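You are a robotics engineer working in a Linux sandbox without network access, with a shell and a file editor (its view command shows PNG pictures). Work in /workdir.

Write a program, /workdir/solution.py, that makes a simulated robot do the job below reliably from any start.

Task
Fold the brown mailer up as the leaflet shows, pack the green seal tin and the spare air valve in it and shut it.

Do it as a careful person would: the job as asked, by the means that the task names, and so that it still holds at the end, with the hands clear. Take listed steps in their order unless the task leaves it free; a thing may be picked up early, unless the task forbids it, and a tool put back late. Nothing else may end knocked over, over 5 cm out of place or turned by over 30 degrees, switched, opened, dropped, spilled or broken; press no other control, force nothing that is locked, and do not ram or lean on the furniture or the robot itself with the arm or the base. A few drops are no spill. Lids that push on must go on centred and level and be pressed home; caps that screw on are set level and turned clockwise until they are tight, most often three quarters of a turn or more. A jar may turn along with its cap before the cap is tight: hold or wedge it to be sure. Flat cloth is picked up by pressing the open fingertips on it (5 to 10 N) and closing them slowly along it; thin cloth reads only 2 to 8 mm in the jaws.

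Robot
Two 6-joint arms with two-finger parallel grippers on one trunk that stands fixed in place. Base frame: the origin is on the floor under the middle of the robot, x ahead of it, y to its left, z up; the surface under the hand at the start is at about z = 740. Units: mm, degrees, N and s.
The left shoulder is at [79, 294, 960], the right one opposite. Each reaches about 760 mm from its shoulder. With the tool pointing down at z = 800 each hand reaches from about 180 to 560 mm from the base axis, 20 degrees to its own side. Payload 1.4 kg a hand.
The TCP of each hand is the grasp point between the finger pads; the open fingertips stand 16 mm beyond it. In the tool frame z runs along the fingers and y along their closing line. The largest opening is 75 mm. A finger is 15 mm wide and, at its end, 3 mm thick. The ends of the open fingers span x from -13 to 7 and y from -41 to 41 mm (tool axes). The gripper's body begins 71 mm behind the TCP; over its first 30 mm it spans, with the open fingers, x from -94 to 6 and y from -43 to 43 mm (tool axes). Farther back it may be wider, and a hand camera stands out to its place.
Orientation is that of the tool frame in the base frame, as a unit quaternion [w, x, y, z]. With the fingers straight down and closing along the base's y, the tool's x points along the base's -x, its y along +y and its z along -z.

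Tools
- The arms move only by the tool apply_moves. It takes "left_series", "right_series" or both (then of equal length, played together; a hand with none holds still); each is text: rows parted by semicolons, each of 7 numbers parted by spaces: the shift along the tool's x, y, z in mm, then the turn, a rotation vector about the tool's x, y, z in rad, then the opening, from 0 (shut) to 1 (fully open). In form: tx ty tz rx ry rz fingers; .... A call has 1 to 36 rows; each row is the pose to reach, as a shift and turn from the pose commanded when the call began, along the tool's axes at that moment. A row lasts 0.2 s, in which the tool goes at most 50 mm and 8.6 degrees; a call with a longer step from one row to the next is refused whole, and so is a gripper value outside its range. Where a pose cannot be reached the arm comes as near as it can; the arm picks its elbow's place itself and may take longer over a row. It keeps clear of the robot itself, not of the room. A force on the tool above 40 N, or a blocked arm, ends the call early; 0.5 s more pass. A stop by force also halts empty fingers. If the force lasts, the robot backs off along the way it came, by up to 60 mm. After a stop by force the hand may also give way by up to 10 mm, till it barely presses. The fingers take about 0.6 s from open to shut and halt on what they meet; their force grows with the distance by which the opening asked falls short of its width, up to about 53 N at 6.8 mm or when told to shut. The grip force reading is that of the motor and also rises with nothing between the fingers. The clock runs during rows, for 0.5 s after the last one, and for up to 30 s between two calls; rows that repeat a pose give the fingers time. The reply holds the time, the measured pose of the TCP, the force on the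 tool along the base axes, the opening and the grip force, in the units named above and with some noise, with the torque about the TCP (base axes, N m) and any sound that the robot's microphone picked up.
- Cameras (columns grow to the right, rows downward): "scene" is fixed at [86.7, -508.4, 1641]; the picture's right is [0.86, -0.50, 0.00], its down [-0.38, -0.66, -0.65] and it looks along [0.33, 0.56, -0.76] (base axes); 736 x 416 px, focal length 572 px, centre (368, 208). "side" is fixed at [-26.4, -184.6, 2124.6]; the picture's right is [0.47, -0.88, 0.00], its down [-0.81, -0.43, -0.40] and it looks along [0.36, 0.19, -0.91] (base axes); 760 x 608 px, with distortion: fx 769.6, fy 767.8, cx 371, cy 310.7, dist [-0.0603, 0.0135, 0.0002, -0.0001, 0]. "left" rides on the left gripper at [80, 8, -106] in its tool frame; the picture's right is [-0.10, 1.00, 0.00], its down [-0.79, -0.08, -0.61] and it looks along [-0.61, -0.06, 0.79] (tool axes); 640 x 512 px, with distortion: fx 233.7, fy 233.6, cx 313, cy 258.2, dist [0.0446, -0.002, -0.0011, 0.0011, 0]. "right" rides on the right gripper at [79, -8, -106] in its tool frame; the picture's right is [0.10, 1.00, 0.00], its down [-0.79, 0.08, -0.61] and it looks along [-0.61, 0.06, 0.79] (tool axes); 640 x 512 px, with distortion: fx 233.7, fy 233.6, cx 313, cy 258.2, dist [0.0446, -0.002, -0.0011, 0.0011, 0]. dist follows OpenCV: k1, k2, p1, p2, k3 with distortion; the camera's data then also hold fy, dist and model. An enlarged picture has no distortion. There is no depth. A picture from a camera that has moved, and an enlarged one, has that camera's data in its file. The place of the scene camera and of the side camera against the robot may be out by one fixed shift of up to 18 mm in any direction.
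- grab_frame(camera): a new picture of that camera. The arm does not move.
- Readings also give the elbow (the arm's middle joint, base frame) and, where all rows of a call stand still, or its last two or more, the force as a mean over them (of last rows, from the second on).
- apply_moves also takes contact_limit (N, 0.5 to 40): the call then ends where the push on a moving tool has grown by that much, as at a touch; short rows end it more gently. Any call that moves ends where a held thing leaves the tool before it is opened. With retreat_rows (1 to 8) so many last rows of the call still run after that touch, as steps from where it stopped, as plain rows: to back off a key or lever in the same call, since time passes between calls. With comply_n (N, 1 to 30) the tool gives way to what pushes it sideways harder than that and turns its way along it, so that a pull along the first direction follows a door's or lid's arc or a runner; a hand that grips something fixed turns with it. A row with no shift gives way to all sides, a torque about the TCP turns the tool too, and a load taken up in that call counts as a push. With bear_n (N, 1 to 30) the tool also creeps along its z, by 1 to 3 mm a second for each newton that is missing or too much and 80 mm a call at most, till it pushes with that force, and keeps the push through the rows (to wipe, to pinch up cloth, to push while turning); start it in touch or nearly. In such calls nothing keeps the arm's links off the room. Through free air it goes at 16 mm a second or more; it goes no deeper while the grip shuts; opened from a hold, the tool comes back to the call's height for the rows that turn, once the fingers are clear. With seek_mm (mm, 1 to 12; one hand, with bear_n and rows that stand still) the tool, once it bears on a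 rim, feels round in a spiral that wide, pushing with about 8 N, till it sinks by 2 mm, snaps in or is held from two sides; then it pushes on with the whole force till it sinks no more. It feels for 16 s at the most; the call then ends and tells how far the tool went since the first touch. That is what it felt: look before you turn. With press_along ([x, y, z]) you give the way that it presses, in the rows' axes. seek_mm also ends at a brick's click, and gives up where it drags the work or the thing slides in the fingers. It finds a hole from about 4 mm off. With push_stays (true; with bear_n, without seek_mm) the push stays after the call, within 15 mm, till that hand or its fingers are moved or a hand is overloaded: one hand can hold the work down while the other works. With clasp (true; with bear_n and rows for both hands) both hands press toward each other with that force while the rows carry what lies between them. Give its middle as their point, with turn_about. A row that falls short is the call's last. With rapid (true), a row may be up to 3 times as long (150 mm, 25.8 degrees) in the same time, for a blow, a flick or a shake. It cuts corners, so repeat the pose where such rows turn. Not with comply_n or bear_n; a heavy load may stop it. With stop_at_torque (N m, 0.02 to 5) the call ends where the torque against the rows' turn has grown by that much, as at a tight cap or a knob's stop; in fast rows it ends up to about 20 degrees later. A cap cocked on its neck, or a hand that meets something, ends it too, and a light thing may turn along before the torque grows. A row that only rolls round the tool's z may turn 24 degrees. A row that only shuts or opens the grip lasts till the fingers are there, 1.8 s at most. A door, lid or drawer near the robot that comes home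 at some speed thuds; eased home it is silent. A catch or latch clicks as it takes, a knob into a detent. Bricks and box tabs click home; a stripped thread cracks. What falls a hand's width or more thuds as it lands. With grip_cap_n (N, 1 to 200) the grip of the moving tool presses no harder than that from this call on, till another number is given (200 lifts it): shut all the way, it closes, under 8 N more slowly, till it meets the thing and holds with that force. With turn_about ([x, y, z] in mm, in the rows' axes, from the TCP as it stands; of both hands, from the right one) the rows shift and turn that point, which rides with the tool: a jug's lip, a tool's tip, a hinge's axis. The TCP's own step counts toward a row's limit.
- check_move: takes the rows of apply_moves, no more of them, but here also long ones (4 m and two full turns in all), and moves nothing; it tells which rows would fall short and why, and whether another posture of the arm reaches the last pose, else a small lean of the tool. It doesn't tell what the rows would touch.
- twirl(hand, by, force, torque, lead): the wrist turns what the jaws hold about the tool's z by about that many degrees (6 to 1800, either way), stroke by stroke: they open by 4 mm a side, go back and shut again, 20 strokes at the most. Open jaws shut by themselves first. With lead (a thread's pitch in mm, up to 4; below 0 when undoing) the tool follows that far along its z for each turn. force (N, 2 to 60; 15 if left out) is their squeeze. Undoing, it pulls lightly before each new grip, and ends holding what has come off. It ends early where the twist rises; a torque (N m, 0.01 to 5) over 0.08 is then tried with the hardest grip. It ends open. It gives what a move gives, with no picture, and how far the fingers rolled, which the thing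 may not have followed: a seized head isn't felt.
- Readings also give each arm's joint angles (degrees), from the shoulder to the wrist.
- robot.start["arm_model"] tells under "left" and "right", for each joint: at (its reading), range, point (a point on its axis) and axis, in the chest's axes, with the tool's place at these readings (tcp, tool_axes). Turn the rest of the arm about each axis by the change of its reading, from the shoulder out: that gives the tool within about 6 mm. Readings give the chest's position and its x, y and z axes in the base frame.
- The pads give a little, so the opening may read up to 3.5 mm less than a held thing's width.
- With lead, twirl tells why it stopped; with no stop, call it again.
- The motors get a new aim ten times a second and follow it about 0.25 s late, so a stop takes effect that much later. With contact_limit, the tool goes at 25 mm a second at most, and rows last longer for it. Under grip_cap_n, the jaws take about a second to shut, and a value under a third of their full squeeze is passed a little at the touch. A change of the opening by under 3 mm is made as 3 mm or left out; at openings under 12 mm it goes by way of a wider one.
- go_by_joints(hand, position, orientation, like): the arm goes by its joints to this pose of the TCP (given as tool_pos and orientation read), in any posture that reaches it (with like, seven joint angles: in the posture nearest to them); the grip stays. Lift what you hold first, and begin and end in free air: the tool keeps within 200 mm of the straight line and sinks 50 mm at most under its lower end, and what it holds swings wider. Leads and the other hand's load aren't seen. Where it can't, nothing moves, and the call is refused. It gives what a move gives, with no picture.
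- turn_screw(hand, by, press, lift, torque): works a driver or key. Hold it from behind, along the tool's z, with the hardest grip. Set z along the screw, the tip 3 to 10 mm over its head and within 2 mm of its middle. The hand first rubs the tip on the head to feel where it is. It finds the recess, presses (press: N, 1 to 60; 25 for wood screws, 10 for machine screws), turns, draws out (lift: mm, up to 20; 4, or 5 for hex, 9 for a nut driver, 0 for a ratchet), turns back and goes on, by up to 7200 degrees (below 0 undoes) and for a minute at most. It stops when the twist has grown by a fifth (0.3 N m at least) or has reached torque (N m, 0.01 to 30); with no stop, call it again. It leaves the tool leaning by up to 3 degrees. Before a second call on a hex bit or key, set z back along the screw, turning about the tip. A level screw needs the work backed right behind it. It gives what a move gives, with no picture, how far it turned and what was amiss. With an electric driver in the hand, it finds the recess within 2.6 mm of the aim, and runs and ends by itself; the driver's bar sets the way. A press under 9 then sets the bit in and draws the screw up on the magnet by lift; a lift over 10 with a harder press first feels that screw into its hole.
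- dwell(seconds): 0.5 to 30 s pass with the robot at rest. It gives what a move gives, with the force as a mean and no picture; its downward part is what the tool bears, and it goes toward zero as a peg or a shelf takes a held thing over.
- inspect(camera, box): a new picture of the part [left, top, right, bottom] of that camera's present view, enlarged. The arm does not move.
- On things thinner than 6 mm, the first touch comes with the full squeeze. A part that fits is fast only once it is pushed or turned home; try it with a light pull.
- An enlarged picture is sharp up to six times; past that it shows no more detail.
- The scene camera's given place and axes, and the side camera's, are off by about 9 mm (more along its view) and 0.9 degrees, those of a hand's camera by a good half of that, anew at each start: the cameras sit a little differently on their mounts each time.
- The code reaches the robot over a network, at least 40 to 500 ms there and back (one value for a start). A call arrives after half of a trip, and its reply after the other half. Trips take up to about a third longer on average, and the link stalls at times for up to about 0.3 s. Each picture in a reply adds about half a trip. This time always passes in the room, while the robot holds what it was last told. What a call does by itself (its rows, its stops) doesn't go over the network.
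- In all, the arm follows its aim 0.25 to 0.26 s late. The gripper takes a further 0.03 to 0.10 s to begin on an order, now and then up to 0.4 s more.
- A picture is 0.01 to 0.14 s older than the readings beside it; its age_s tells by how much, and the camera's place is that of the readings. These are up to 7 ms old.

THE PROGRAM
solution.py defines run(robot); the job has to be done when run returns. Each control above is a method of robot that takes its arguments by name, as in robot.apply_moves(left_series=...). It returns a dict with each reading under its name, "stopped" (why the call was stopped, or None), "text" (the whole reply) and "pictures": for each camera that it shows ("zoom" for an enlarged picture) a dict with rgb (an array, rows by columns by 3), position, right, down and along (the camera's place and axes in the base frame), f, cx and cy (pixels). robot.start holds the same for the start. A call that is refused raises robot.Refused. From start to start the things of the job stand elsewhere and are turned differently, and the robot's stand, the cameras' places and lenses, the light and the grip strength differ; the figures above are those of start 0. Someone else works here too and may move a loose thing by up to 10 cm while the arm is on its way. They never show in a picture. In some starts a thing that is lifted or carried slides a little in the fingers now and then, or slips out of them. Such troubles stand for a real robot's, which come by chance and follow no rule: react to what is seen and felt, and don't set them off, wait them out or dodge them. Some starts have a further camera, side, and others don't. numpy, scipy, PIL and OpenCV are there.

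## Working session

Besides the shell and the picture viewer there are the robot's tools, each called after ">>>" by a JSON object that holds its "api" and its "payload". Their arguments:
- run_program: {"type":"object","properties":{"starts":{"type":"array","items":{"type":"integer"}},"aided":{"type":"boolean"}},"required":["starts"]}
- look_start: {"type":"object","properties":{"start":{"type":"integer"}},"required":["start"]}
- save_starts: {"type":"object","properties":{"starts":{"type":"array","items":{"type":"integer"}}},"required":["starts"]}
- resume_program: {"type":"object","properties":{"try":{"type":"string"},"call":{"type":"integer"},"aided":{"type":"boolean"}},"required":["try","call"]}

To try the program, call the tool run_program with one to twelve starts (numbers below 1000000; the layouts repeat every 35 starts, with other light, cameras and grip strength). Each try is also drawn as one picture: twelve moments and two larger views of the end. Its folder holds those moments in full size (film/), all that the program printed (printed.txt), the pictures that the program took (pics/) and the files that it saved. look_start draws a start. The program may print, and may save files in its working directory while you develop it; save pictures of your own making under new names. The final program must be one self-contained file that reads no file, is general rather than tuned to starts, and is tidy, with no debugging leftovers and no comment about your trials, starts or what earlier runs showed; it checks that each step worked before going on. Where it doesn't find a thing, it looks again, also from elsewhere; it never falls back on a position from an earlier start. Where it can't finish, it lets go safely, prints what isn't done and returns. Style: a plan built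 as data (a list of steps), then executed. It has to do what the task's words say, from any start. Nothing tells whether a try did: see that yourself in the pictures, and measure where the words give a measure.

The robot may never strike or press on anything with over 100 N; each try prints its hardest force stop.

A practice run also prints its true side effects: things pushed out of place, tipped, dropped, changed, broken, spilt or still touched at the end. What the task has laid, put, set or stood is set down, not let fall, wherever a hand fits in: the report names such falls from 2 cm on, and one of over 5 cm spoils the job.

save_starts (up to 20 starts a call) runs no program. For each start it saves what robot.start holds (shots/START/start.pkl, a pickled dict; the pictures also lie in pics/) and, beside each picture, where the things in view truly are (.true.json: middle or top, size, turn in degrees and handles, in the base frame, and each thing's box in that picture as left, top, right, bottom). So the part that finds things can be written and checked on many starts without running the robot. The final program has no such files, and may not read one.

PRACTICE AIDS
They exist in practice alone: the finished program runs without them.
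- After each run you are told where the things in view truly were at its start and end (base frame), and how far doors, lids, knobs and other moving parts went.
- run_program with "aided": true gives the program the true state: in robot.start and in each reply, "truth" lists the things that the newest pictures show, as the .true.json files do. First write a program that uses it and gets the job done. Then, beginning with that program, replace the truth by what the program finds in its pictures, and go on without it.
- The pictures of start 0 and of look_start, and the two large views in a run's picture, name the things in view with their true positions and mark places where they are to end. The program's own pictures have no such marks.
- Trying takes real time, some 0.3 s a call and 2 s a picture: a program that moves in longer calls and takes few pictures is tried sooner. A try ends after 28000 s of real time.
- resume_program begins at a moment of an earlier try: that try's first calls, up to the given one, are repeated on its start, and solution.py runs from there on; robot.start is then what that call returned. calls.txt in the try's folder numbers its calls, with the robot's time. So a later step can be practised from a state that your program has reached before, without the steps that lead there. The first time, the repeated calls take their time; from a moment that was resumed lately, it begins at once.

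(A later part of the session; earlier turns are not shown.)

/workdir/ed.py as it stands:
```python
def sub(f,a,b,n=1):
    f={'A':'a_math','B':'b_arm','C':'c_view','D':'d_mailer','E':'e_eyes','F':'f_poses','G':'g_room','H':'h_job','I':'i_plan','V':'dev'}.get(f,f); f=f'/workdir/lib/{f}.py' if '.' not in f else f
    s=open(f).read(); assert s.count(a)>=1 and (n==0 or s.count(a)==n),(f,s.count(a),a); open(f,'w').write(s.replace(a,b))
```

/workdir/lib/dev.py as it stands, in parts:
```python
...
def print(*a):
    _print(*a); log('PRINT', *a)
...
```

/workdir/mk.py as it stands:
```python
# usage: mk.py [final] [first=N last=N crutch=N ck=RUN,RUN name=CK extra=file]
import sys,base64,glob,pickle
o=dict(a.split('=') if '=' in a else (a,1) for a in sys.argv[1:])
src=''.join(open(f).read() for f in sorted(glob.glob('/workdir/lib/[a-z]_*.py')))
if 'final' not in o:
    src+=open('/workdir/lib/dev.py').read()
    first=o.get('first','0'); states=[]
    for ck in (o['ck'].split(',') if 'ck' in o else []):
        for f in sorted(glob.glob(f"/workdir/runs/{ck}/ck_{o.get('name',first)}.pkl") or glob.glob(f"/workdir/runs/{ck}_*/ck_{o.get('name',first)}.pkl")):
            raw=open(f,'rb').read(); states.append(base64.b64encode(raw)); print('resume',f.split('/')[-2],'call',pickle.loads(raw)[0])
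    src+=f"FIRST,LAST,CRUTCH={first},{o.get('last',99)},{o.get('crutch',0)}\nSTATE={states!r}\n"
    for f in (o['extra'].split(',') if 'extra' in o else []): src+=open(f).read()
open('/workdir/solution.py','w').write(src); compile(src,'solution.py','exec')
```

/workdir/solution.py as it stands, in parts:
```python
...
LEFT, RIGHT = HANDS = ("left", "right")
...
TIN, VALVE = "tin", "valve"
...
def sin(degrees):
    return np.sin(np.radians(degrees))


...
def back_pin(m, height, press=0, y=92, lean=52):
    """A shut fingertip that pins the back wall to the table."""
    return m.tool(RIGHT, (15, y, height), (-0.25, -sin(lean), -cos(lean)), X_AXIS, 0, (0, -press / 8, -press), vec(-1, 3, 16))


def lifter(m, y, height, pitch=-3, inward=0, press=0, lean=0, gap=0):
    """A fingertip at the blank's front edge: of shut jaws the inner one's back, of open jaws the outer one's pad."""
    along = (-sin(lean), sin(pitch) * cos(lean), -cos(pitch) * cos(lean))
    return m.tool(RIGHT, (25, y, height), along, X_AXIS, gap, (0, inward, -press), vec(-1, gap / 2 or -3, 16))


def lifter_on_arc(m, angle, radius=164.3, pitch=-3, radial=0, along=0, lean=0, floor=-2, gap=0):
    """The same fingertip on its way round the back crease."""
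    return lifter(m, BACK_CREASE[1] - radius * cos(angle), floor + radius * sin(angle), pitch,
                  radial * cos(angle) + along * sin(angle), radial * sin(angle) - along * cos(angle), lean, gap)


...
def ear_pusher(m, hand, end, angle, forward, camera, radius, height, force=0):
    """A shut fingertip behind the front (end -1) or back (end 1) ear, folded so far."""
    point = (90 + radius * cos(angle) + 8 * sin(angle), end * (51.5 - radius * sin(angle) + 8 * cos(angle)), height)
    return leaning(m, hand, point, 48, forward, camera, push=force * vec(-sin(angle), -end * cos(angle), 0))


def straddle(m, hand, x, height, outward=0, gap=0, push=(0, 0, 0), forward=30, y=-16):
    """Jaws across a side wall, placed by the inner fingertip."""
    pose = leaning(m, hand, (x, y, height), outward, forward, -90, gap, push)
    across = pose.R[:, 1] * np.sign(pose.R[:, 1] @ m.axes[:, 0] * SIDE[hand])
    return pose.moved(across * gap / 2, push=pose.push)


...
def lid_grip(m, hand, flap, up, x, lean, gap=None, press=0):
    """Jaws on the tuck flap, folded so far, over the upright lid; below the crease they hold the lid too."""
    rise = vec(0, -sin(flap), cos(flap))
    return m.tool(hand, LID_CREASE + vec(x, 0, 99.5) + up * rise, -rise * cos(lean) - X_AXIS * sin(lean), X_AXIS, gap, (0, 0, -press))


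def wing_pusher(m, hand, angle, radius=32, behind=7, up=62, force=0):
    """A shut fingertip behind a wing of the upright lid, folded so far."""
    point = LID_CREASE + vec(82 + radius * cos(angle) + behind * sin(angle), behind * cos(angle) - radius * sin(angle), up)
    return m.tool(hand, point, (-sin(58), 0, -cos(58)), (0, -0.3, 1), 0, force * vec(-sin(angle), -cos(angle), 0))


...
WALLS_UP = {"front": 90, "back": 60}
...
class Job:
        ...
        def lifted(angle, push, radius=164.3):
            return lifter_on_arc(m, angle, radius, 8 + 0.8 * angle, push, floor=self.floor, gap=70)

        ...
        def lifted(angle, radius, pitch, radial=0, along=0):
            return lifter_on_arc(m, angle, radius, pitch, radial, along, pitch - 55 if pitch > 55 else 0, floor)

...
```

```bash
cd /workdir; sed -n '922,970p;1003p;1296p;1321p;1438p;1462p;1572p' solution.py
```

```text
    return m.tool(hand, tip + vec(5, gap / 2, 0), (-sin(32), 0, -cos(32)), X_AXIS, gap, (0, 0, -press), vec(6, 0, 16))


def lid_pusher(m, hand, lid, tilt, gap, press):
    """The rear one of these fingertips on the lid, shut so far; the jaws tilt toward the front."""
    point = LID_CREASE + 76 * vec(0, -sin(lid), cos(lid)) + vec(5, 0, BOARD / 2)
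    along = about(X_AXIS, tilt) @ (-sin(32), 0, -cos(32))
    return m.tool(hand, point, along, X_AXIS, gap, (0, 0, -press), vec(6, -SIDE[hand] * gap / 2, 16))


# ---------------------------------------------------------------- where to work

STAND_FRONT, STAND_TOP, COLUMN_RADIUS = 150, 860, 62
HAND_BALLS = vec((80, 0, -122, 20), (-75, 40, -65, 25), (-75, -40, -65, 25), (-15, 40, -65, 22), (-15, -40, -65, 22), (0, 0, 5, 12))
WALLS_UP = {"front": 90, "back": 60}
BOXED = {"front": 90, "back": 90, **{f"{hand} {part}": 90 for hand in HANDS for part in ("front ear", "back ear", "outer", "top", "inner")}}


def blank_poses(m):
    return {LEFT: [lifter(m, -130, 5, 45), lifter_on_arc(m, 20, 150, 65, lean=10), lifter_on_arc(m, 12, 182, 18, gap=70), lifter_on_arc(m, 36, pitch=37, gap=70), lifter(m, -180, 150, 10), lifter_on_arc(m, 45, 105, 55, lean=15), lifter_on_arc(m, 133, 66, 12, lean=15)],
            RIGHT: [back_pin(m, 3), back_pin(m, 130, y=150, lean=25), front_grip(m, RIGHT, 80, up=100, tipped=80), front_grip(m, RIGHT, 147)]}


def holding_poses(m, hand):
    return [front_grip(m, hand, 91), front_grip(m, hand, 78), ear_grip(m, hand, 10, 17) if hand == LEFT else side_grip(m, hand, 36)]


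def side_poses(m, hand):
    return [leaning(m, hand, (170, 92, 22), 48, 10, -90), leaning(m, hand, (150, 48, 30), 48, 38, 5),
            ear_pusher(m, hand, -1, 0, 12, 0, 37, 36), ear_pusher(m, hand, -1, 140, 0, 0, 37, 36), ear_pusher(m, hand, 1, 145, 21, 9, 31, 28),
            straddle(m, hand, 250, 70, 52), straddle(m, hand, 240, 14, 52), side_raiser(m, hand, 88, 48, 40), side_grip(m, hand, 100, 30, y=-56)]


def wing_poses(m, hand):
    return [wing_pusher(m, hand, 0, 90, 28), wing_pusher(m, hand, 0), wing_pusher(m, hand, 160), lid_grip(m, hand, 0, -8, 55, 35),
            lid_grip(m, hand, 0, 50, 100, 45), packer(m, hand, 30, -30, 92), packer(m, hand, 30, -7, 11), over_box(m, hand, -20, -18, 125, 0)]


# Name -> (the place wished for, the least distance from the table's edge, the mailer's shape, the hands' farthest poses).
STATIONS = {
    "blank": ((410, -45, 183), 85, {}, blank_poses),
    LEFT: ((415, -130, -89), 80, WALLS_UP, lambda m: {LEFT: side_poses(m, LEFT), RIGHT: holding_poses(m, RIGHT)}),
    RIGHT: ((415, -5, -90), 80, WALLS_UP, lambda m: {RIGHT: side_poses(m, RIGHT) + [ear_grip(m, RIGHT, 9, 90, 44, back=60)], LEFT: holding_poses(m, LEFT)}),
    "wings": ((415, -5, -89), 80, BOXED, lambda m: {hand: wing_poses(m, hand) for hand in HANDS}),
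    "flap": ((435, -35, -108), 80, BOXED,
             lambda m: {RIGHT: [lid_grip(m, RIGHT, 80, 24, 30, 30), roof_grip(m, RIGHT, 0, 46, 44, above=25)]}),
}


        return vec(*hands, self.leaflet_gap(rim).min() + 10, 10 + 2 * (rim[:, 0].min() - STAND_FRONT), 40 + 2 * (place[0] - self.edge - inset))
        leans = [lean for lean in (45, 55, 62, 68) if all(self.room.clearance(hand, at(lean, place, 20)) > 15 for place in (centre, goal))]
            if found and found.whole and np.linalg.norm(found.centre - centre) < 15 and (name == TIN or abs(sin(found.yaw - yaw)) < 0.25):
            stroke = [(max(y, -24) + way, height, press) for way, height, press in ((0, 80, 0), (0, 26, 0), (0, 21, 4), (short, 21, 4), (short, 80, 0))]
        tracks = {hand: [middle + part * shift + 95 * level((part - 0.5) * angle - 90 * SIDE[hand]) for part in parts] for hand in HANDS}
        self.move({LEFT: [lifter(m, -104, under, 45, 3), lifted(8, 154, 55, 3), lifted(20, 150, 65, 2, 1), lifted(34, 138, 65, 1, 2)]}, step=6)
```

```bash
cd /workdir; cat > /tmp/e.py <<'EOF'
from ed import sub
sub('G', '''BOXED = {"front": 90, "back": 90, **{f"{hand} {part}": 90 for hand in HANDS for part in ("front ear", "back ear", "outer", "top", "inner")}}''',
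'''BOXED = {"front": 90, "back": 90,
         **{f"{hand} {part}": 90 for hand in HANDS for part in ("front ear", "back ear", "outer", "top", "inner")}}''')
sub('G', '''lifter_on_arc(m, 12, 182, 18, gap=70), lifter_on_arc(m, 36, pitch=37, gap=70), lifter(m, -180, 150, 10), lifter_on_arc(m, 45,''',
'''lifter_on_arc(m, 12, 182, 18, gap=70),
                   lifter_on_arc(m, 36, pitch=37, gap=70), lifter(m, -180, 150, 10),
                   lifter_on_arc(m, 45,''')
sub('G', '''back_pin(m, 130, y=150, lean=25), front_grip''', '''back_pin(m, 130, y=150, lean=25),
                    front_grip''')
sub('G', '''ear_pusher(m, hand, -1, 140, 0, 0, 37, 36), ear_pusher(m, hand, 1, 145, 21, 9, 31, 28),
            straddle(m, hand, 250, 70, 52), straddle(m, hand, 240, 14, 52), side_raiser''', '''ear_pusher(m, hand, -1, 140, 0, 0, 37, 36),
            ear_pusher(m, hand, 1, 145, 21, 9, 31, 28), straddle(m, hand, 250, 70, 52), straddle(m, hand, 240, 14, 52),
            side_raiser''')
sub('G', '''wing_pusher(m, hand, 160), lid_grip(m, hand, 0, -8, 55, 35),
            lid_grip(m, hand, 0, 50, 100, 45), packer''', '''wing_pusher(m, hand, 160),
            lid_grip(m, hand, 0, -8, 55, 35), lid_grip(m, hand, 0, 50, 100, 45),
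            packer''')
sub('G', '''80, WALLS_UP, lambda m: {RIGHT: side_poses''', '''80, WALLS_UP,
            lambda m: {RIGHT: side_poses''')
sub('G', '''.min() + 10, 10 + 2 * (rim''', '''.min() + 10,
                   10 + 2 * (rim''')
sub('H', '''for lean in (45, 55, 62, 68) if all(''', '''for lean in (45, 55, 62, 68)
                 if all(''')
sub('H', '''            if found and found.whole and np.linalg.norm(found.centre - centre) < 15 and (name == TIN or abs(sin(found.yaw - yaw)) < 0.25):''',
'''            if (found and found.whole and np.linalg.norm(found.centre - centre) < 15
                    and (name == TIN or abs(sin(found.yaw - yaw)) < 0.25)):''')
sub('H', '''height, press) for way, height, press in ((0, 80, 0)''', '''height, press)
                      for way, height, press in ((0, 80, 0)''')
sub('H', '''for part in parts] for hand in HANDS}''', '''for part in parts]
                  for hand in HANDS}''')
sub('H', '''lifted(8, 154, 55, 3), lifted(20, 150''', '''lifted(8, 154, 55, 3),
                          lifted(20, 150''')
EOF
cp solution.py /tmp/before.py; python3 -c "exec(open('/tmp/e.py').read())"; python3 mk.py final; python3 -c "
import ast
print('same code', ast.dump(ast.parse(open('/tmp/before.py').read()))==ast.dump(ast.parse(open('/workdir/solution.py').read())))"; cp solution.py final_154.py
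```

```text
same code True
```

>>> {"api": "run_program", "payload": {"starts": [74,75,76,77,78,79,81,82,83,84,87,123]}}

```text
start 74: the program ran to its end; ended at 909 s after 499 calls; force stops 0; side effects: none; picture: runs/154_start74/film.png
truly, at the start (base frame, mm): brown mailer middle [363.0, 24.0, 741.0], turned -116.0 degrees; green seal tin middle [402.0, 333.0, 748.0], turned 90.0 degrees; brown mailer inside top [367.0, 22.0, 743.0], turned -116.0 degrees; spare air valve middle [393.0, -202.0, 749.0], turned 169.0 degrees; brown mailer right wall top middle [294.0, -118.0, 741.0], turned to -0.0 degrees (shut 90.0, open 0.0); brown mailer right inner wall middle [279.0, -148.0, 741.0], turned to -0.0 degrees (shut 90.0, open 0.0); brown mailer right outer wall middle [309.0, -88.0, 741.0], turned to -0.0 degrees (shut 90.0, open 0.0); brown mailer right back ear middle [386.0, -113.0, 741.0], turned to 0.0 degrees (shut 90.0, open 0.0); brown mailer right front ear middle [241.0, -42.0, 741.0], turned to -0.0 degrees (shut 90.0, open 0.0); brown mailer right lid wing middle [463.0, -141.0, 741.0], turned to 0.0 degrees (shut 90.0, open 0.0); brown mailer back wall middle [437.0, -12.0, 741.0], turned to -0.0 degrees (shut 90.0, open 0.0); brown mailer front wall middle [290.0, 60.0, 741.0], turned to 0.0 degrees (shut 90.0, open 0.0); brown mailer lid middle [509.0, -48.0, 741.0], turned to -0.0 degrees (shut 90.0, open 0.0); leaflet middle [569.0, 438.0, 873.0], turned -90.0 degrees; brown mailer tuck flap middle [578.0, -82.0, 741.0], turned to -0.0 degrees (shut 90.0, open 0.0); brown mailer left back ear middle [485.0, 89.0, 741.0], turned to 0.0 degrees (shut 90.0, open 0.0)
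truly, at the end (base frame, mm): brown mailer middle [446.0, -12.0, 741.0], turned -110.0 degrees; green seal tin middle [454.0, 14.0, 751.0], turned 70.0 degrees; brown mailer inside top [450.0, -13.0, 743.0], turned -110.0 degrees; spare air valve middle [435.0, -36.0, 752.0], turned 156.0 degrees; brown mailer right wall top middle [415.0, -96.0, 803.0], turned to 83.4 degrees (shut 90.0, open 0.0); brown mailer right front ear middle [388.0, -86.0, 771.0], turned to 89.5 degrees (shut 90.0, open 0.0); brown mailer right outer wall middle [414.0, -100.0, 772.0], turned to 89.6 degrees (shut 90.0, open 0.0); brown mailer right inner wall middle [417.0, -93.0, 774.0], turned to 95.9 degrees (shut 90.0, open 0.0); brown mailer right lid wing middle [420.0, -87.0, 778.0], turned to 94.8 degrees (shut 90.0, open 0.0); brown mailer right back ear middle [442.0, -106.0, 770.0], turned to 89.5 degrees (shut 90.0, open 0.0); brown mailer left front ear middle [450.0, 83.0, 771.0], turned to 89.5 degrees (shut 90.0, open 0.0); brown mailer left wall top middle [477.0, 73.0, 803.0], turned to 80.8 degrees (shut 90.0, open 0.0); brown mailer left outer wall middle [478.0, 76.0, 772.0], turned to 89.6 degrees (shut 90.0, open 0.0); brown mailer left inner wall middle [476.0, 69.0, 774.0], turned to 98.4 degrees (shut 90.0, open 0.0); brown mailer left lid wing middle [475.0, 63.0, 778.0], turned to 94.9 degrees (shut 90.0, open 0.0); brown mailer front wall middle [398.0, 6.0, 772.0], turned to 89.2 degrees (shut 90.0, open 0.0)
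truly, parts that move: brown mailer right wall top turns from 90 (shut) to 0 (open) degrees: -0 at the start, -0.1 to 97.2 on the way, 83.4 at the end; brown mailer right inner wall turns from 90 (shut) to 0 (open) degrees: -0 at the start, -0.1 to 111 on the way, 95.9 at the end; brown mailer right outer wall turns from 90 (shut) to 0 (open) degrees: -0 at the start, -1.6 to 90.4 on the way, 89.6 at the end; brown mailer right back ear turns from 90 (shut) to 0 (open) degrees: 0 at the start, -0.1 to 152 on the way, 89.5 at the end; brown mailer right front ear turns from 90 (shut) to 0 (open) degrees: -0 at the start, -21.1 to 164.4 on the way, 89.5 at the end; brown mailer right lid wing turns from 90 (shut) to 0 (open) degrees: 0 at the start, 0 to 161.5 on the way, 94.8 at the end; brown mailer back wall turns from 90 (shut) to 0 (open) degrees: -0 at the start, -0 to 136.5 on the way, 91.2 at the end; brown mailer front wall turns from 90 (shut) to 0 (open) degrees: 0 at the start, -5.1 to 145.7 on the way, 89.2 at the end
The mailer is folded, packed and shut.

start 75: the program ran to its end; ended at 1014 s after 572 calls; force stops 0; side effects: none; picture: runs/154_start75/film.png
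truly, at the start (base frame, mm): brown mailer middle [429.0, -55.0, 741.0], turned -80.0 degrees; green seal tin middle [387.0, 261.0, 748.0], turned 145.0 degrees; brown mailer inside top [433.0, -54.0, 743.0], turned -80.0 degrees; spare air valve middle [538.0, -284.0, 749.0], turned 16.0 degrees; brown mailer left front ear middle [330.0, 41.0, 741.0], turned to -0.0 degrees (shut 90.0, open 0.0); brown mailer left inner wall middle [395.0, 133.0, 741.0], turned to -0.0 degrees (shut 90.0, open 0.0); brown mailer left wall top middle [401.0, 100.0, 741.0], turned to -0.0 degrees (shut 90.0, open 0.0); brown mailer left outer wall middle [407.0, 67.0, 741.0], turned to -0.0 degrees (shut 90.0, open 0.0); brown mailer left back ear middle [488.0, 70.0, 741.0], turned to 0.0 degrees (shut 90.0, open 0.0); brown mailer front wall middle [348.0, -69.0, 741.0], turned to 0.0 degrees (shut 90.0, open 0.0); brown mailer back wall middle [510.0, -41.0, 741.0], turned to -0.0 degrees (shut 90.0, open 0.0); brown mailer left lid wing middle [570.0, 76.0, 741.0], turned to 0.0 degrees (shut 90.0, open 0.0); brown mailer right front ear middle [369.0, -180.0, 741.0], turned to -0.0 degrees (shut 90.0, open 0.0); brown mailer right inner wall middle [463.0, -243.0, 741.0], turned to -0.0 degrees (shut 90.0, open 0.0); brown mailer lid middle [589.0, -26.0, 741.0], turned to -0.0 degrees (shut 90.0, open 0.0); brown mailer right outer wall middle [451.0, -177.0, 741.0], turned to -0.0 degrees (shut 90.0, open 0.0)
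truly, at the end (base frame, mm): brown mailer middle [444.0, -24.0, 741.0], turned -114.0 degrees; green seal tin middle [453.0, 1.0, 751.0], turned 122.0 degrees; brown mailer inside top [448.0, -26.0, 743.0], turned -114.0 degrees; spare air valve middle [431.0, -56.0, 752.0], turned -23.0 degrees; brown mailer right wall top middle [408.0, -107.0, 803.0], turned to 86.3 degrees (shut 90.0, open 0.0); brown mailer right outer wall middle [407.0, -110.0, 772.0], turned to 89.6 degrees (shut 90.0, open 0.0); brown mailer right front ear middle [381.0, -95.0, 771.0], turned to 89.4 degrees (shut 90.0, open 0.0); brown mailer right inner wall middle [410.0, -103.0, 773.0], turned to 93.0 degrees (shut 90.0, open 0.0); brown mailer right lid wing middle [413.0, -98.0, 778.0], turned to 94.9 degrees (shut 90.0, open 0.0); brown mailer right back ear middle [434.0, -118.0, 770.0], turned to 89.5 degrees (shut 90.0, open 0.0); brown mailer left front ear middle [453.0, 70.0, 771.0], turned to 89.6 degrees (shut 90.0, open 0.0); brown mailer left wall top middle [480.0, 58.0, 803.0], turned to 79.7 degrees (shut 90.0, open 0.0); brown mailer left outer wall middle [482.0, 61.0, 772.0], turned to 89.6 degrees (shut 90.0, open 0.0); brown mailer left inner wall middle [479.0, 55.0, 774.0], turned to 99.6 degrees (shut 90.0, open 0.0); brown mailer left lid wing middle [478.0, 49.0, 778.0], turned to 94.7 degrees (shut 90.0, open 0.0); brown mailer front wall middle [397.0, -3.0, 772.0], turned to 89.2 degrees (shut 90.0, open 0.0)
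truly, parts that move: brown mailer left front ear turns from 90 (shut) to 0 (open) degrees: -0 at the start, -22.2 to 167.4 on the way, 89.6 at the end; brown mailer left inner wall turns from 90 (shut) to 0 (open) degrees: -0 at the start, -0 to 111.7 on the way, 99.6 at the end; brown mailer left wall top turns from 90 (shut) to 0 (open) degrees: -0 at the start, -0 to 99.5 on the way, 79.7 at the end; brown mailer left outer wall turns from 90 (shut) to 0 (open) degrees: -0 at the start, -0.7 to 90.4 on the way, 89.6 at the end; brown mailer left back ear turns from 90 (shut) to 0 (open) degrees: 0 at the start, -0.2 to 163.5 on the way, 89.6 at the end; brown mailer front wall turns from 90 (shut) to 0 (open) degrees: 0 at the start, -2 to 146.1 on the way, 89.2 at the end; brown mailer back wall turns from 90 (shut) to 0 (open) degrees: -0 at the start, -0 to 136.8 on the way, 91.2 at the end; brown mailer left lid wing turns from 90 (shut) to 0 (open) degrees: 0 at the start, 0 to 161.8 on the way, 94.7 at the end
fold the left ears in: the mailer does not look as it should
fold the left ears in: the mailer does not look as it should
The mailer is folded, packed and shut.

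start 76: the program ran to its end; ended at 1034 s after 520 calls; force stops 0; side effects: none; picture: runs/154_start76/film.png
truly, at the start (base frame, mm): brown mailer middle [385.0, 5.0, 741.0], turned -42.0 degrees; green seal tin middle [461.0, 377.0, 748.0], turned -12.0 degrees; brown mailer inside top [387.0, 8.0, 743.0], turned -42.0 degrees; spare air valve middle [457.0, -215.0, 749.0], turned 40.0 degrees; brown mailer left wall top middle [268.0, 111.0, 741.0], turned to -0.0 degrees (shut 90.0, open 0.0); brown mailer left back ear middle [355.0, 140.0, 741.0], turned to 0.0 degrees (shut 90.0, open 0.0); brown mailer left outer wall middle [293.0, 88.0, 741.0], turned to -0.0 degrees (shut 90.0, open 0.0); brown mailer left inner wall middle [243.0, 133.0, 741.0], turned to -0.0 degrees (shut 90.0, open 0.0); brown mailer left lid wing middle [416.0, 195.0, 741.0], turned to 0.0 degrees (shut 90.0, open 0.0); brown mailer left front ear middle [247.0, 20.0, 741.0], turned to -0.0 degrees (shut 90.0, open 0.0); brown mailer back wall middle [440.0, 66.0, 741.0], turned to -0.0 degrees (shut 90.0, open 0.0); brown mailer lid middle [494.0, 125.0, 741.0], turned to -0.0 degrees (shut 90.0, open 0.0); brown mailer front wall middle [330.0, -56.0, 741.0], turned to 0.0 degrees (shut 90.0, open 0.0); brown mailer tuck flap middle [545.0, 182.0, 741.0], turned to -0.0 degrees (shut 90.0, open 0.0); brown mailer right back ear middle [522.0, -11.0, 741.0], turned to 0.0 degrees (shut 90.0, open 0.0); brown mailer right outer wall middle [477.0, -78.0, 741.0], turned to -0.0 degrees (shut 90.0, open 0.0)
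truly, at the end (base frame, mm): brown mailer middle [442.0, -9.0, 741.0], turned -113.0 degrees; green seal tin middle [454.0, 14.0, 751.0], turned -37.0 degrees; brown mailer inside top [446.0, -11.0, 743.0], turned -113.0 degrees; spare air valve middle [435.0, -40.0, 752.0], turned -16.0 degrees; brown mailer right wall top middle [407.0, -92.0, 803.0], turned to 85.5 degrees (shut 90.0, open 0.0); brown mailer right outer wall middle [405.0, -95.0, 772.0], turned to 89.6 degrees (shut 90.0, open 0.0); brown mailer right front ear middle [380.0, -80.0, 771.0], turned to 89.5 degrees (shut 90.0, open 0.0); brown mailer right inner wall middle [408.0, -88.0, 773.0], turned to 93.8 degrees (shut 90.0, open 0.0); brown mailer right lid wing middle [412.0, -83.0, 778.0], turned to 95.1 degrees (shut 90.0, open 0.0); brown mailer right back ear middle [433.0, -103.0, 770.0], turned to 89.5 degrees (shut 90.0, open 0.0); brown mailer left front ear middle [451.0, 85.0, 771.0], turned to 89.5 degrees (shut 90.0, open 0.0); brown mailer left wall top middle [478.0, 74.0, 803.0], turned to 81.1 degrees (shut 90.0, open 0.0); brown mailer left outer wall middle [480.0, 77.0, 772.0], turned to 89.6 degrees (shut 90.0, open 0.0); brown mailer left lid wing middle [475.0, 64.0, 778.0], turned to 95.3 degrees (shut 90.0, open 0.0); brown mailer left inner wall middle [477.0, 70.0, 774.0], turned to 98.2 degrees (shut 90.0, open 0.0); brown mailer front wall middle [395.0, 12.0, 772.0], turned to 89.2 degrees (shut 90.0, open 0.0)
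truly, parts that move: brown mailer left wall top turns from 90 (shut) to 0 (open) degrees: -0 at the start, -0 to 99.6 on the way, 81.1 at the end; brown mailer left back ear turns from 90 (shut) to 0 (open) degrees: 0 at the start, -0.2 to 159.6 on the way, 89.5 at the end; brown mailer left outer wall turns from 90 (shut) to 0 (open) degrees: -0 at the start, -1.7 to 90.4 on the way, 89.6 at the end; brown mailer left inner wall turns from 90 (shut) to 0 (open) degrees: -0 at the start, -0 to 110.8 on the way, 98.2 at the end; brown mailer left lid wing turns from 90 (shut) to 0 (open) degrees: 0 at the start, 0 to 161.9 on the way, 95.3 at the end; brown mailer left front ear turns from 90 (shut) to 0 (open) degrees: -0 at the start, -21.4 to 165.2 on the way, 89.5 at the end; brown mailer back wall turns from 90 (shut) to 0 (open) degrees: -0 at the start, -0 to 136.7 on the way, 91.2 at the end; brown mailer lid turns from 90 (shut) to 0 (open) degrees: -0 at the start, -1.2 to 91.4 on the way, 91.3 at the end
pack the valve: the valve is not in the jaws
The mailer is folded, packed and shut.

start 77: the program ran to its end; ended at 1135 s after 573 calls; force stops 0; side effects: none; picture: runs/154_start77/film.png
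truly, at the start (base frame, mm): brown mailer middle [457.0, -72.0, 741.0], turned -95.0 degrees; green seal tin middle [393.0, 269.0, 748.0], turned 175.0 degrees; brown mailer inside top [461.0, -72.0, 743.0], turned -95.0 degrees; spare air valve middle [323.0, -233.0, 749.0], turned 28.0 degrees; brown mailer left front ear middle [387.0, 48.0, 741.0], turned to -0.0 degrees (shut 90.0, open 0.0); brown mailer right front ear middle [367.0, -176.0, 741.0], turned to -0.0 degrees (shut 90.0, open 0.0); brown mailer left wall top middle [472.0, 85.0, 741.0], turned to -0.0 degrees (shut 90.0, open 0.0); brown mailer left outer wall middle [469.0, 52.0, 741.0], turned to -0.0 degrees (shut 90.0, open 0.0); brown mailer left inner wall middle [475.0, 118.0, 741.0], turned to -0.0 degrees (shut 90.0, open 0.0); brown mailer front wall middle [376.0, -64.0, 741.0], turned to 0.0 degrees (shut 90.0, open 0.0); brown mailer right outer wall middle [446.0, -195.0, 741.0], turned to -0.0 degrees (shut 90.0, open 0.0); brown mailer right wall top middle [443.0, -229.0, 741.0], turned to -0.0 degrees (shut 90.0, open 0.0); brown mailer right inner wall middle [440.0, -262.0, 741.0], turned to -0.0 degrees (shut 90.0, open 0.0); brown mailer left back ear middle [548.0, 33.0, 741.0], turned to 0.0 degrees (shut 90.0, open 0.0); brown mailer right back ear middle [527.0, -191.0, 741.0], turned to 0.0 degrees (shut 90.0, open 0.0); brown mailer back wall middle [539.0, -79.0, 741.0], turned to -0.0 degrees (shut 90.0, open 0.0)
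truly, at the end (base frame, mm): brown mailer middle [449.0, -3.0, 741.0], turned -110.0 degrees; green seal tin middle [461.0, 24.0, 751.0], turned 152.0 degrees; brown mailer inside top [452.0, -4.0, 743.0], turned -110.0 degrees; spare air valve middle [439.0, -39.0, 752.0], turned -19.0 degrees; brown mailer right wall top middle [418.0, -88.0, 803.0], turned to 83.6 degrees (shut 90.0, open 0.0); brown mailer right outer wall middle [417.0, -91.0, 772.0], turned to 89.6 degrees (shut 90.0, open 0.0); brown mailer right front ear middle [390.0, -77.0, 771.0], turned to 89.6 degrees (shut 90.0, open 0.0); brown mailer right inner wall middle [419.0, -84.0, 774.0], turned to 95.7 degrees (shut 90.0, open 0.0); brown mailer right lid wing middle [422.0, -78.0, 778.0], turned to 95.6 degrees (shut 90.0, open 0.0); brown mailer right back ear middle [444.0, -97.0, 770.0], turned to 89.5 degrees (shut 90.0, open 0.0); brown mailer left front ear middle [452.0, 92.0, 771.0], turned to 89.6 degrees (shut 90.0, open 0.0); brown mailer left wall top middle [480.0, 82.0, 803.0], turned to 79.8 degrees (shut 90.0, open 0.0); brown mailer left outer wall middle [481.0, 85.0, 772.0], turned to 89.6 degrees (shut 90.0, open 0.0); brown mailer left inner wall middle [478.0, 78.0, 774.0], turned to 99.5 degrees (shut 90.0, open 0.0); brown mailer left lid wing middle [477.0, 72.0, 778.0], turned to 95.6 degrees (shut 90.0, open 0.0); brown mailer front wall middle [400.0, 15.0, 772.0], turned to 89.2 degrees (shut 90.0, open 0.0)
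truly, parts that move: brown mailer left front ear turns from 90 (shut) to 0 (open) degrees: -0 at the start, -21.9 to 164.9 on the way, 89.6 at the end; brown mailer right front ear turns from 90 (shut) to 0 (open) degrees: -0 at the start, -21.9 to 165.3 on the way, 89.6 at the end; brown mailer left wall top turns from 90 (shut) to 0 (open) degrees: -0 at the start, -0 to 99.6 on the way, 79.8 at the end; brown mailer left outer wall turns from 90 (shut) to 0 (open) degrees: -0 at the start, -1.4 to 90.4 on the way, 89.6 at the end; brown mailer left inner wall turns from 90 (shut) to 0 (open) degrees: -0 at the start, -0 to 110.8 on the way, 99.5 at the end; brown mailer front wall turns from 90 (shut) to 0 (open) degrees: 0 at the start, -3.1 to 146 on the way, 89.2 at the end; brown mailer right outer wall turns from 90 (shut) to 0 (open) degrees: -0 at the start, -1.9 to 90.4 on the way, 89.6 at the end; brown mailer right wall top turns from 90 (shut) to 0 (open) degrees: -0 at the start, -0.1 to 99 on the way, 83.6 at the end
The mailer is folded, packed and shut.

start 78: the program ran to its end; ended at 786 s after 488 calls; force stops 0; side effects: none; picture: runs/154_start78/film.png
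truly, at the start (base frame, mm): brown mailer middle [367.0, -88.0, 741.0], turned -74.0 degrees; green seal tin middle [231.0, 227.0, 748.0], turned -59.0 degrees; brown mailer inside top [371.0, -87.0, 743.0], turned -74.0 degrees; spare air valve middle [278.0, -334.0, 749.0], turned -161.0 degrees; brown mailer right front ear middle [320.0, -218.0, 741.0], turned to -0.0 degrees (shut 90.0, open 0.0); brown mailer right outer wall middle [400.0, -207.0, 741.0], turned to -0.0 degrees (shut 90.0, open 0.0); brown mailer right wall top middle [409.0, -240.0, 741.0], turned to -0.0 degrees (shut 90.0, open 0.0); brown mailer right inner wall middle [418.0, -272.0, 741.0], turned to -0.0 degrees (shut 90.0, open 0.0); brown mailer front wall middle [288.0, -110.0, 741.0], turned to 0.0 degrees (shut 90.0, open 0.0); brown mailer left front ear middle [259.0, -1.0, 741.0], turned to -0.0 degrees (shut 90.0, open 0.0); brown mailer left wall top middle [324.0, 64.0, 741.0], turned to -0.0 degrees (shut 90.0, open 0.0); brown mailer left outer wall middle [333.0, 31.0, 741.0], turned to -0.0 degrees (shut 90.0, open 0.0); brown mailer left inner wall middle [315.0, 96.0, 741.0], turned to -0.0 degrees (shut 90.0, open 0.0); brown mailer right back ear middle [475.0, -175.0, 741.0], turned to 0.0 degrees (shut 90.0, open 0.0); brown mailer left back ear middle [414.0, 42.0, 741.0], turned to 0.0 degrees (shut 90.0, open 0.0); brown mailer back wall middle [446.0, -66.0, 741.0], turned to -0.0 degrees (shut 90.0, open 0.0)
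truly, at the end (base frame, mm): brown mailer middle [449.0, -26.0, 741.0], turned -112.0 degrees; green seal tin middle [457.0, 0.0, 751.0], turned 8.0 degrees; brown mailer inside top [453.0, -27.0, 743.0], turned -112.0 degrees; spare air valve middle [436.0, -51.0, 752.0], turned 157.0 degrees; brown mailer right wall top middle [415.0, -109.0, 803.0], turned to 81.2 degrees (shut 90.0, open 0.0); brown mailer right outer wall middle [414.0, -112.0, 772.0], turned to 89.6 degrees (shut 90.0, open 0.0); brown mailer right front ear middle [388.0, -98.0, 771.0], turned to 89.5 degrees (shut 90.0, open 0.0); brown mailer right inner wall middle [417.0, -106.0, 774.0], turned to 98.0 degrees (shut 90.0, open 0.0); brown mailer right lid wing middle [420.0, -100.0, 778.0], turned to 94.5 degrees (shut 90.0, open 0.0); brown mailer right back ear middle [441.0, -120.0, 770.0], turned to 89.5 degrees (shut 90.0, open 0.0); brown mailer left front ear middle [456.0, 69.0, 771.0], turned to 89.5 degrees (shut 90.0, open 0.0); brown mailer left wall top middle [483.0, 58.0, 803.0], turned to 81.1 degrees (shut 90.0, open 0.0); brown mailer left outer wall middle [484.0, 61.0, 772.0], turned to 89.6 degrees (shut 90.0, open 0.0); brown mailer left inner wall middle [482.0, 54.0, 774.0], turned to 98.2 degrees (shut 90.0, open 0.0); brown mailer left lid wing middle [481.0, 48.0, 778.0], turned to 94.7 degrees (shut 90.0, open 0.0); brown mailer front wall middle [401.0, -6.0, 772.0], turned to 89.2 degrees (shut 90.0, open 0.0)
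truly, parts that move: brown mailer right front ear turns from 90 (shut) to 0 (open) degrees: -0 at the start, -22.6 to 165.1 on the way, 89.5 at the end; brown mailer right outer wall turns from 90 (shut) to 0 (open) degrees: -0 at the start, -1.9 to 90.4 on the way, 89.6 at the end; brown mailer right wall top turns from 90 (shut) to 0 (open) degrees: -0 at the start, -0.1 to 99 on the way, 81.2 at the end; brown mailer right inner wall turns from 90 (shut) to 0 (open) degrees: -0 at the start, -0.1 to 110.9 on the way, 98 at the end; brown mailer front wall turns from 90 (shut) to 0 (open) degrees: 0 at the start, -3.1 to 146.3 on the way, 89.2 at the end; brown mailer left front ear turns from 90 (shut) to 0 (open) degrees: -0 at the start, -22.6 to 166.5 on the way, 89.5 at the end; brown mailer left wall top turns from 90 (shut) to 0 (open) degrees: -0 at the start, -0 to 99.3 on the way, 81.1 at the end; brown mailer left outer wall turns from 90 (shut) to 0 (open) degrees: -0 at the start, -1.8 to 90.4 on the way, 89.6 at the end
The mailer is folded, packed and shut.

start 79: the program ran to its end; ended at 556 s after 305 calls; force stops 0; side effects: none; picture: runs/154_start79/film.png
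truly, at the start (base frame, mm): brown mailer middle [471.0, 15.0, 741.0], turned -128.0 degrees; green seal tin middle [407.0, 452.0, 748.0], turned 66.0 degrees; brown mailer inside top [474.0, 13.0, 743.0], turned -128.0 degrees; spare air valve middle [476.0, -233.0, 749.0], turned -9.0 degrees; brown mailer right front ear middle [338.0, -24.0, 741.0], turned to -0.0 degrees (shut 90.0, open 0.0); brown mailer right wall top middle [374.0, -110.0, 741.0], turned to -0.0 degrees (shut 90.0, open 0.0); brown mailer right outer wall middle [395.0, -83.0, 741.0], turned to -0.0 degrees (shut 90.0, open 0.0); brown mailer right inner wall middle [354.0, -136.0, 741.0], turned to -0.0 degrees (shut 90.0, open 0.0); brown mailer left front ear middle [476.0, 153.0, 741.0], turned to -0.0 degrees (shut 90.0, open 0.0); brown mailer right back ear middle [466.0, -123.0, 741.0], turned to 0.0 degrees (shut 90.0, open 0.0); brown mailer front wall middle [406.0, 65.0, 741.0], turned to 0.0 degrees (shut 90.0, open 0.0); brown mailer back wall middle [536.0, -35.0, 741.0], turned to -0.0 degrees (shut 90.0, open 0.0); brown mailer left outer wall middle [547.0, 113.0, 741.0], turned to -0.0 degrees (shut 90.0, open 0.0); brown mailer left wall top middle [567.0, 140.0, 741.0], turned to -0.0 degrees (shut 90.0, open 0.0); brown mailer right lid wing middle [535.0, -167.0, 741.0], turned to 0.0 degrees (shut 90.0, open 0.0); brown mailer left inner wall middle [588.0, 166.0, 741.0], turned to -0.0 degrees (shut 90.0, open 0.0)
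truly, at the end (base frame, mm): brown mailer middle [426.0, -6.0, 741.0], turned -92.0 degrees; green seal tin middle [407.0, 452.0, 748.0], turned 66.0 degrees; brown mailer inside top [430.0, -6.0, 743.0], turned -92.0 degrees; spare air valve middle [380.0, -422.0, 749.0], turned 1.0 degrees; brown mailer left front ear middle [398.0, 84.0, 772.0], turned to 91.5 degrees (shut 90.0, open 0.0); brown mailer right front ear middle [392.0, -94.0, 772.0], turned to 91.1 degrees (shut 90.0, open 0.0); brown mailer left back ear middle [472.0, 84.0, 777.0], turned to 85.0 degrees (shut 90.0, open 0.0); brown mailer front wall middle [373.0, -4.0, 772.0], turned to 86.6 degrees (shut 90.0, open 0.0); brown mailer right back ear middle [466.0, -97.0, 777.0], turned to 89.6 degrees (shut 90.0, open 0.0); brown mailer left outer wall middle [430.0, 118.0, 742.0], turned to 0.6 degrees (shut 90.0, open 0.0); brown mailer right outer wall middle [422.0, -130.0, 742.0], turned to 0.3 degrees (shut 90.0, open 0.0); brown mailer left wall top middle [431.0, 152.0, 742.0], turned to 0.1 degrees (shut 90.0, open 0.0); brown mailer left lid wing middle [527.0, 95.0, 843.0], turned to 1.2 degrees (shut 90.0, open 0.0); brown mailer right wall top middle [421.0, -164.0, 742.0], turned to 0.4 degrees (shut 90.0, open 0.0); brown mailer right lid wing middle [520.0, -114.0, 842.0], turned to 0.0 degrees (shut 90.0, open 0.0); brown mailer back wall middle [490.0, -8.0, 769.0], turned to 65.6 degrees (shut 90.0, open 0.0)
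truly, parts that move: brown mailer right front ear turns from 90 (shut) to 0 (open) degrees: -0 at the start, -21.1 to 164.5 on the way, 91.1 at the end; brown mailer right wall top turns from 90 (shut) to 0 (open) degrees: -0 at the start, -0.1 to 0.4 on the way, 0.4 at the end; brown mailer right outer wall turns from 90 (shut) to 0 (open) degrees: -0 at the start, -1.9 to 0.8 on the way, 0.3 at the end; brown mailer right inner wall turns from 90 (shut) to 0 (open) degrees: -0 at the start, -0.1 to 0.3 on the way, 0.3 at the end; brown mailer left front ear turns from 90 (shut) to 0 (open) degrees: -0 at the start, -21.1 to 164.4 on the way, 91.5 at the end; brown mailer right back ear turns from 90 (shut) to 0 (open) degrees: 0 at the start, -0.1 to 151.9 on the way, 89.6 at the end; brown mailer front wall turns from 90 (shut) to 0 (open) degrees: 0 at the start, -2 to 145.7 on the way, 86.6 at the end; brown mailer back wall turns from 90 (shut) to 0 (open) degrees: -0 at the start, -0 to 137 on the way, 65.6 at the end
make room: the valve: the valve is not in the jaws
lock the right side: the inner wall does not come up to the outer one
Not done: lock the right side; roll the left side in; lock the left side; pack the valve; pack the tin; fold the right wing; fold the left wing; fold the tuck flap; tuck the flap in; press the lid home

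start 81: the program ran to its end; ended at 928 s after 622 calls; force stops 0; side effects: none; picture: runs/154_start81/film.png
truly, at the start (base frame, mm): brown mailer middle [380.0, 34.0, 741.0], turned -6.0 degrees; green seal tin middle [268.0, 343.0, 748.0], turned -163.0 degrees; brown mailer inside top [381.0, 38.0, 743.0], turned -6.0 degrees; spare air valve middle [412.0, -256.0, 749.0], turned 95.0 degrees; brown mailer front wall middle [372.0, -47.0, 741.0], turned to 0.0 degrees (shut 90.0, open 0.0); brown mailer left front ear middle [260.0, -34.0, 741.0], turned to -0.0 degrees (shut 90.0, open 0.0); brown mailer left outer wall middle [257.0, 47.0, 741.0], turned to -0.0 degrees (shut 90.0, open 0.0); brown mailer right front ear middle [484.0, -58.0, 741.0], turned to -0.0 degrees (shut 90.0, open 0.0); brown mailer left back ear middle [277.0, 126.0, 741.0], turned to 0.0 degrees (shut 90.0, open 0.0); brown mailer left wall top middle [223.0, 50.0, 741.0], turned to -0.0 degrees (shut 90.0, open 0.0); brown mailer left lid wing middle [294.0, 206.0, 741.0], turned to 0.0 degrees (shut 90.0, open 0.0); brown mailer back wall middle [389.0, 116.0, 741.0], turned to -0.0 degrees (shut 90.0, open 0.0); brown mailer left inner wall middle [190.0, 54.0, 741.0], turned to -0.0 degrees (shut 90.0, open 0.0); brown mailer lid middle [397.0, 195.0, 741.0], turned to -0.0 degrees (shut 90.0, open 0.0); brown mailer right outer wall middle [504.0, 21.0, 741.0], turned to -0.0 degrees (shut 90.0, open 0.0); brown mailer tuck flap middle [405.0, 272.0, 741.0], turned to -0.0 degrees (shut 90.0, open 0.0)
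truly, at the end (base frame, mm): brown mailer middle [435.0, -15.0, 741.0], turned -113.0 degrees; green seal tin middle [444.0, 10.0, 751.0], turned -128.0 degrees; brown mailer inside top [439.0, -17.0, 743.0], turned -113.0 degrees; spare air valve middle [411.0, -45.0, 752.0], turned 159.0 degrees; brown mailer right wall top middle [400.0, -99.0, 803.0], turned to 82.2 degrees (shut 90.0, open 0.0); brown mailer right outer wall middle [399.0, -102.0, 772.0], turned to 89.6 degrees (shut 90.0, open 0.0); brown mailer right front ear middle [373.0, -87.0, 771.0], turned to 89.5 degrees (shut 90.0, open 0.0); brown mailer right inner wall middle [402.0, -95.0, 774.0], turned to 97.0 degrees (shut 90.0, open 0.0); brown mailer right back ear middle [426.0, -110.0, 770.0], turned to 89.5 degrees (shut 90.0, open 0.0); brown mailer left front ear middle [443.0, 79.0, 771.0], turned to 89.5 degrees (shut 90.0, open 0.0); brown mailer left wall top middle [470.0, 68.0, 803.0], turned to 80.7 degrees (shut 90.0, open 0.0); brown mailer left outer wall middle [471.0, 71.0, 772.0], turned to 89.6 degrees (shut 90.0, open 0.0); brown mailer left inner wall middle [469.0, 64.0, 774.0], turned to 98.5 degrees (shut 90.0, open 0.0); brown mailer left lid wing middle [467.0, 58.0, 778.0], turned to 94.7 degrees (shut 90.0, open 0.0); brown mailer front wall middle [387.0, 5.0, 772.0], turned to 89.2 degrees (shut 90.0, open 0.0); brown mailer tuck flap middle [390.0, 3.0, 771.0], turned to 88.2 degrees (shut 90.0, open 0.0)
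truly, parts that move: brown mailer front wall turns from 90 (shut) to 0 (open) degrees: 0 at the start, -4.9 to 145.8 on the way, 89.2 at the end; brown mailer left front ear turns from 90 (shut) to 0 (open) degrees: -0 at the start, -21.4 to 165.7 on the way, 89.5 at the end; brown mailer left outer wall turns from 90 (shut) to 0 (open) degrees: -0 at the start, -1.4 to 90.4 on the way, 89.6 at the end; brown mailer right front ear turns from 90 (shut) to 0 (open) degrees: -0 at the start, -21.4 to 165.1 on the way, 89.5 at the end; brown mailer left back ear turns from 90 (shut) to 0 (open) degrees: 0 at the start, -0.2 to 155.9 on the way, 89.5 at the end; brown mailer left wall top turns from 90 (shut) to 0 (open) degrees: -0 at the start, -0 to 99.2 on the way, 80.7 at the end; brown mailer left lid wing turns from 90 (shut) to 0 (open) degrees: 0 at the start, 0 to 162 on the way, 94.7 at the end; brown mailer back wall turns from 90 (shut) to 0 (open) degrees: -0 at the start, -0 to 136.4 on the way, 91.2 at the end
pack the valve: the valve is not in the jaws
The mailer is folded, packed and shut.

start 82: the program ran to its end; ended at 954 s after 557 calls; force stops 0; side effects: none; picture: runs/154_start82/film.png
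truly, at the start (base frame, mm): brown mailer middle [520.0, 1.0, 741.0], turned 47.0 degrees; green seal tin middle [412.0, 335.0, 748.0], turned -68.0 degrees; brown mailer inside top [517.0, 4.0, 743.0], turned 47.0 degrees; spare air valve middle [388.0, -264.0, 749.0], turned -17.0 degrees; brown mailer tuck flap middle [345.0, 165.0, 741.0], turned to -0.0 degrees (shut 90.0, open 0.0); brown mailer lid middle [401.0, 112.0, 741.0], turned to -0.0 degrees (shut 90.0, open 0.0); brown mailer right lid wing middle [472.0, 188.0, 741.0], turned to 0.0 degrees (shut 90.0, open 0.0); brown mailer left inner wall middle [389.0, -138.0, 741.0], turned to -0.0 degrees (shut 90.0, open 0.0); brown mailer left lid wing middle [330.0, 36.0, 741.0], turned to 0.0 degrees (shut 90.0, open 0.0); brown mailer left wall top middle [412.0, -114.0, 741.0], turned to -0.0 degrees (shut 90.0, open 0.0); brown mailer left back ear middle [384.0, -26.0, 741.0], turned to 0.0 degrees (shut 90.0, open 0.0); brown mailer back wall middle [460.0, 57.0, 741.0], turned to -0.0 degrees (shut 90.0, open 0.0); brown mailer left outer wall middle [435.0, -89.0, 741.0], turned to -0.0 degrees (shut 90.0, open 0.0); brown mailer right back ear middle [538.0, 138.0, 741.0], turned to 0.0 degrees (shut 90.0, open 0.0); brown mailer left front ear middle [502.0, -136.0, 741.0], turned to -0.0 degrees (shut 90.0, open 0.0); brown mailer right outer wall middle [605.0, 92.0, 741.0], turned to -0.0 degrees (shut 90.0, open 0.0)
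truly, at the end (base frame, mm): brown mailer middle [447.0, -11.0, 741.0], turned -112.0 degrees; green seal tin middle [456.0, 15.0, 751.0], turned -86.0 degrees; brown mailer inside top [450.0, -12.0, 743.0], turned -112.0 degrees; spare air valve middle [430.0, -40.0, 752.0], turned -20.0 degrees; brown mailer right wall top middle [413.0, -94.0, 803.0], turned to 80.8 degrees (shut 90.0, open 0.0); brown mailer right outer wall middle [412.0, -97.0, 772.0], turned to 89.6 degrees (shut 90.0, open 0.0); brown mailer right front ear middle [386.0, -83.0, 771.0], turned to 89.5 degrees (shut 90.0, open 0.0); brown mailer right inner wall middle [415.0, -91.0, 774.0], turned to 98.4 degrees (shut 90.0, open 0.0); brown mailer right lid wing middle [418.0, -86.0, 778.0], turned to 94.5 degrees (shut 90.0, open 0.0); brown mailer right back ear middle [440.0, -105.0, 770.0], turned to 89.5 degrees (shut 90.0, open 0.0); brown mailer left front ear middle [453.0, 84.0, 771.0], turned to 89.5 degrees (shut 90.0, open 0.0); brown mailer left wall top middle [480.0, 73.0, 803.0], turned to 80.6 degrees (shut 90.0, open 0.0); brown mailer left outer wall middle [481.0, 76.0, 772.0], turned to 89.6 degrees (shut 90.0, open 0.0); brown mailer left inner wall middle [478.0, 70.0, 774.0], turned to 98.7 degrees (shut 90.0, open 0.0); brown mailer left lid wing middle [477.0, 63.0, 778.0], turned to 95.1 degrees (shut 90.0, open 0.0); brown mailer front wall middle [398.0, 9.0, 772.0], turned to 89.2 degrees (shut 90.0, open 0.0)
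truly, parts that move: brown mailer tuck flap turns from 90 (shut) to 0 (open) degrees: -0 at the start, -0.6 to 124.1 on the way, 88.1 at the end; brown mailer lid turns from 90 (shut) to 0 (open) degrees: -0 at the start, -1.5 to 91.4 on the way, 91.4 at the end; brown mailer right lid wing turns from 90 (shut) to 0 (open) degrees: 0 at the start, 0 to 161.3 on the way, 94.5 at the end; brown mailer left inner wall turns from 90 (shut) to 0 (open) degrees: -0 at the start, -0 to 110.5 on the way, 98.7 at the end; brown mailer left lid wing turns from 90 (shut) to 0 (open) degrees: 0 at the start, 0 to 162.3 on the way, 95.1 at the end; brown mailer left wall top turns from 90 (shut) to 0 (open) degrees: -0 at the start, -0 to 98.9 on the way, 80.6 at the end; brown mailer left back ear turns from 90 (shut) to 0 (open) degrees: 0 at the start, -0.2 to 155.9 on the way, 89.5 at the end; brown mailer back wall turns from 90 (shut) to 0 (open) degrees: -0 at the start, -0 to 136.3 on the way, 91.2 at the end
The mailer is folded, packed and shut.

start 83: the program ran to its end; ended at 812 s after 513 calls; force stops 0; side effects: none; picture: runs/154_start83/film.png
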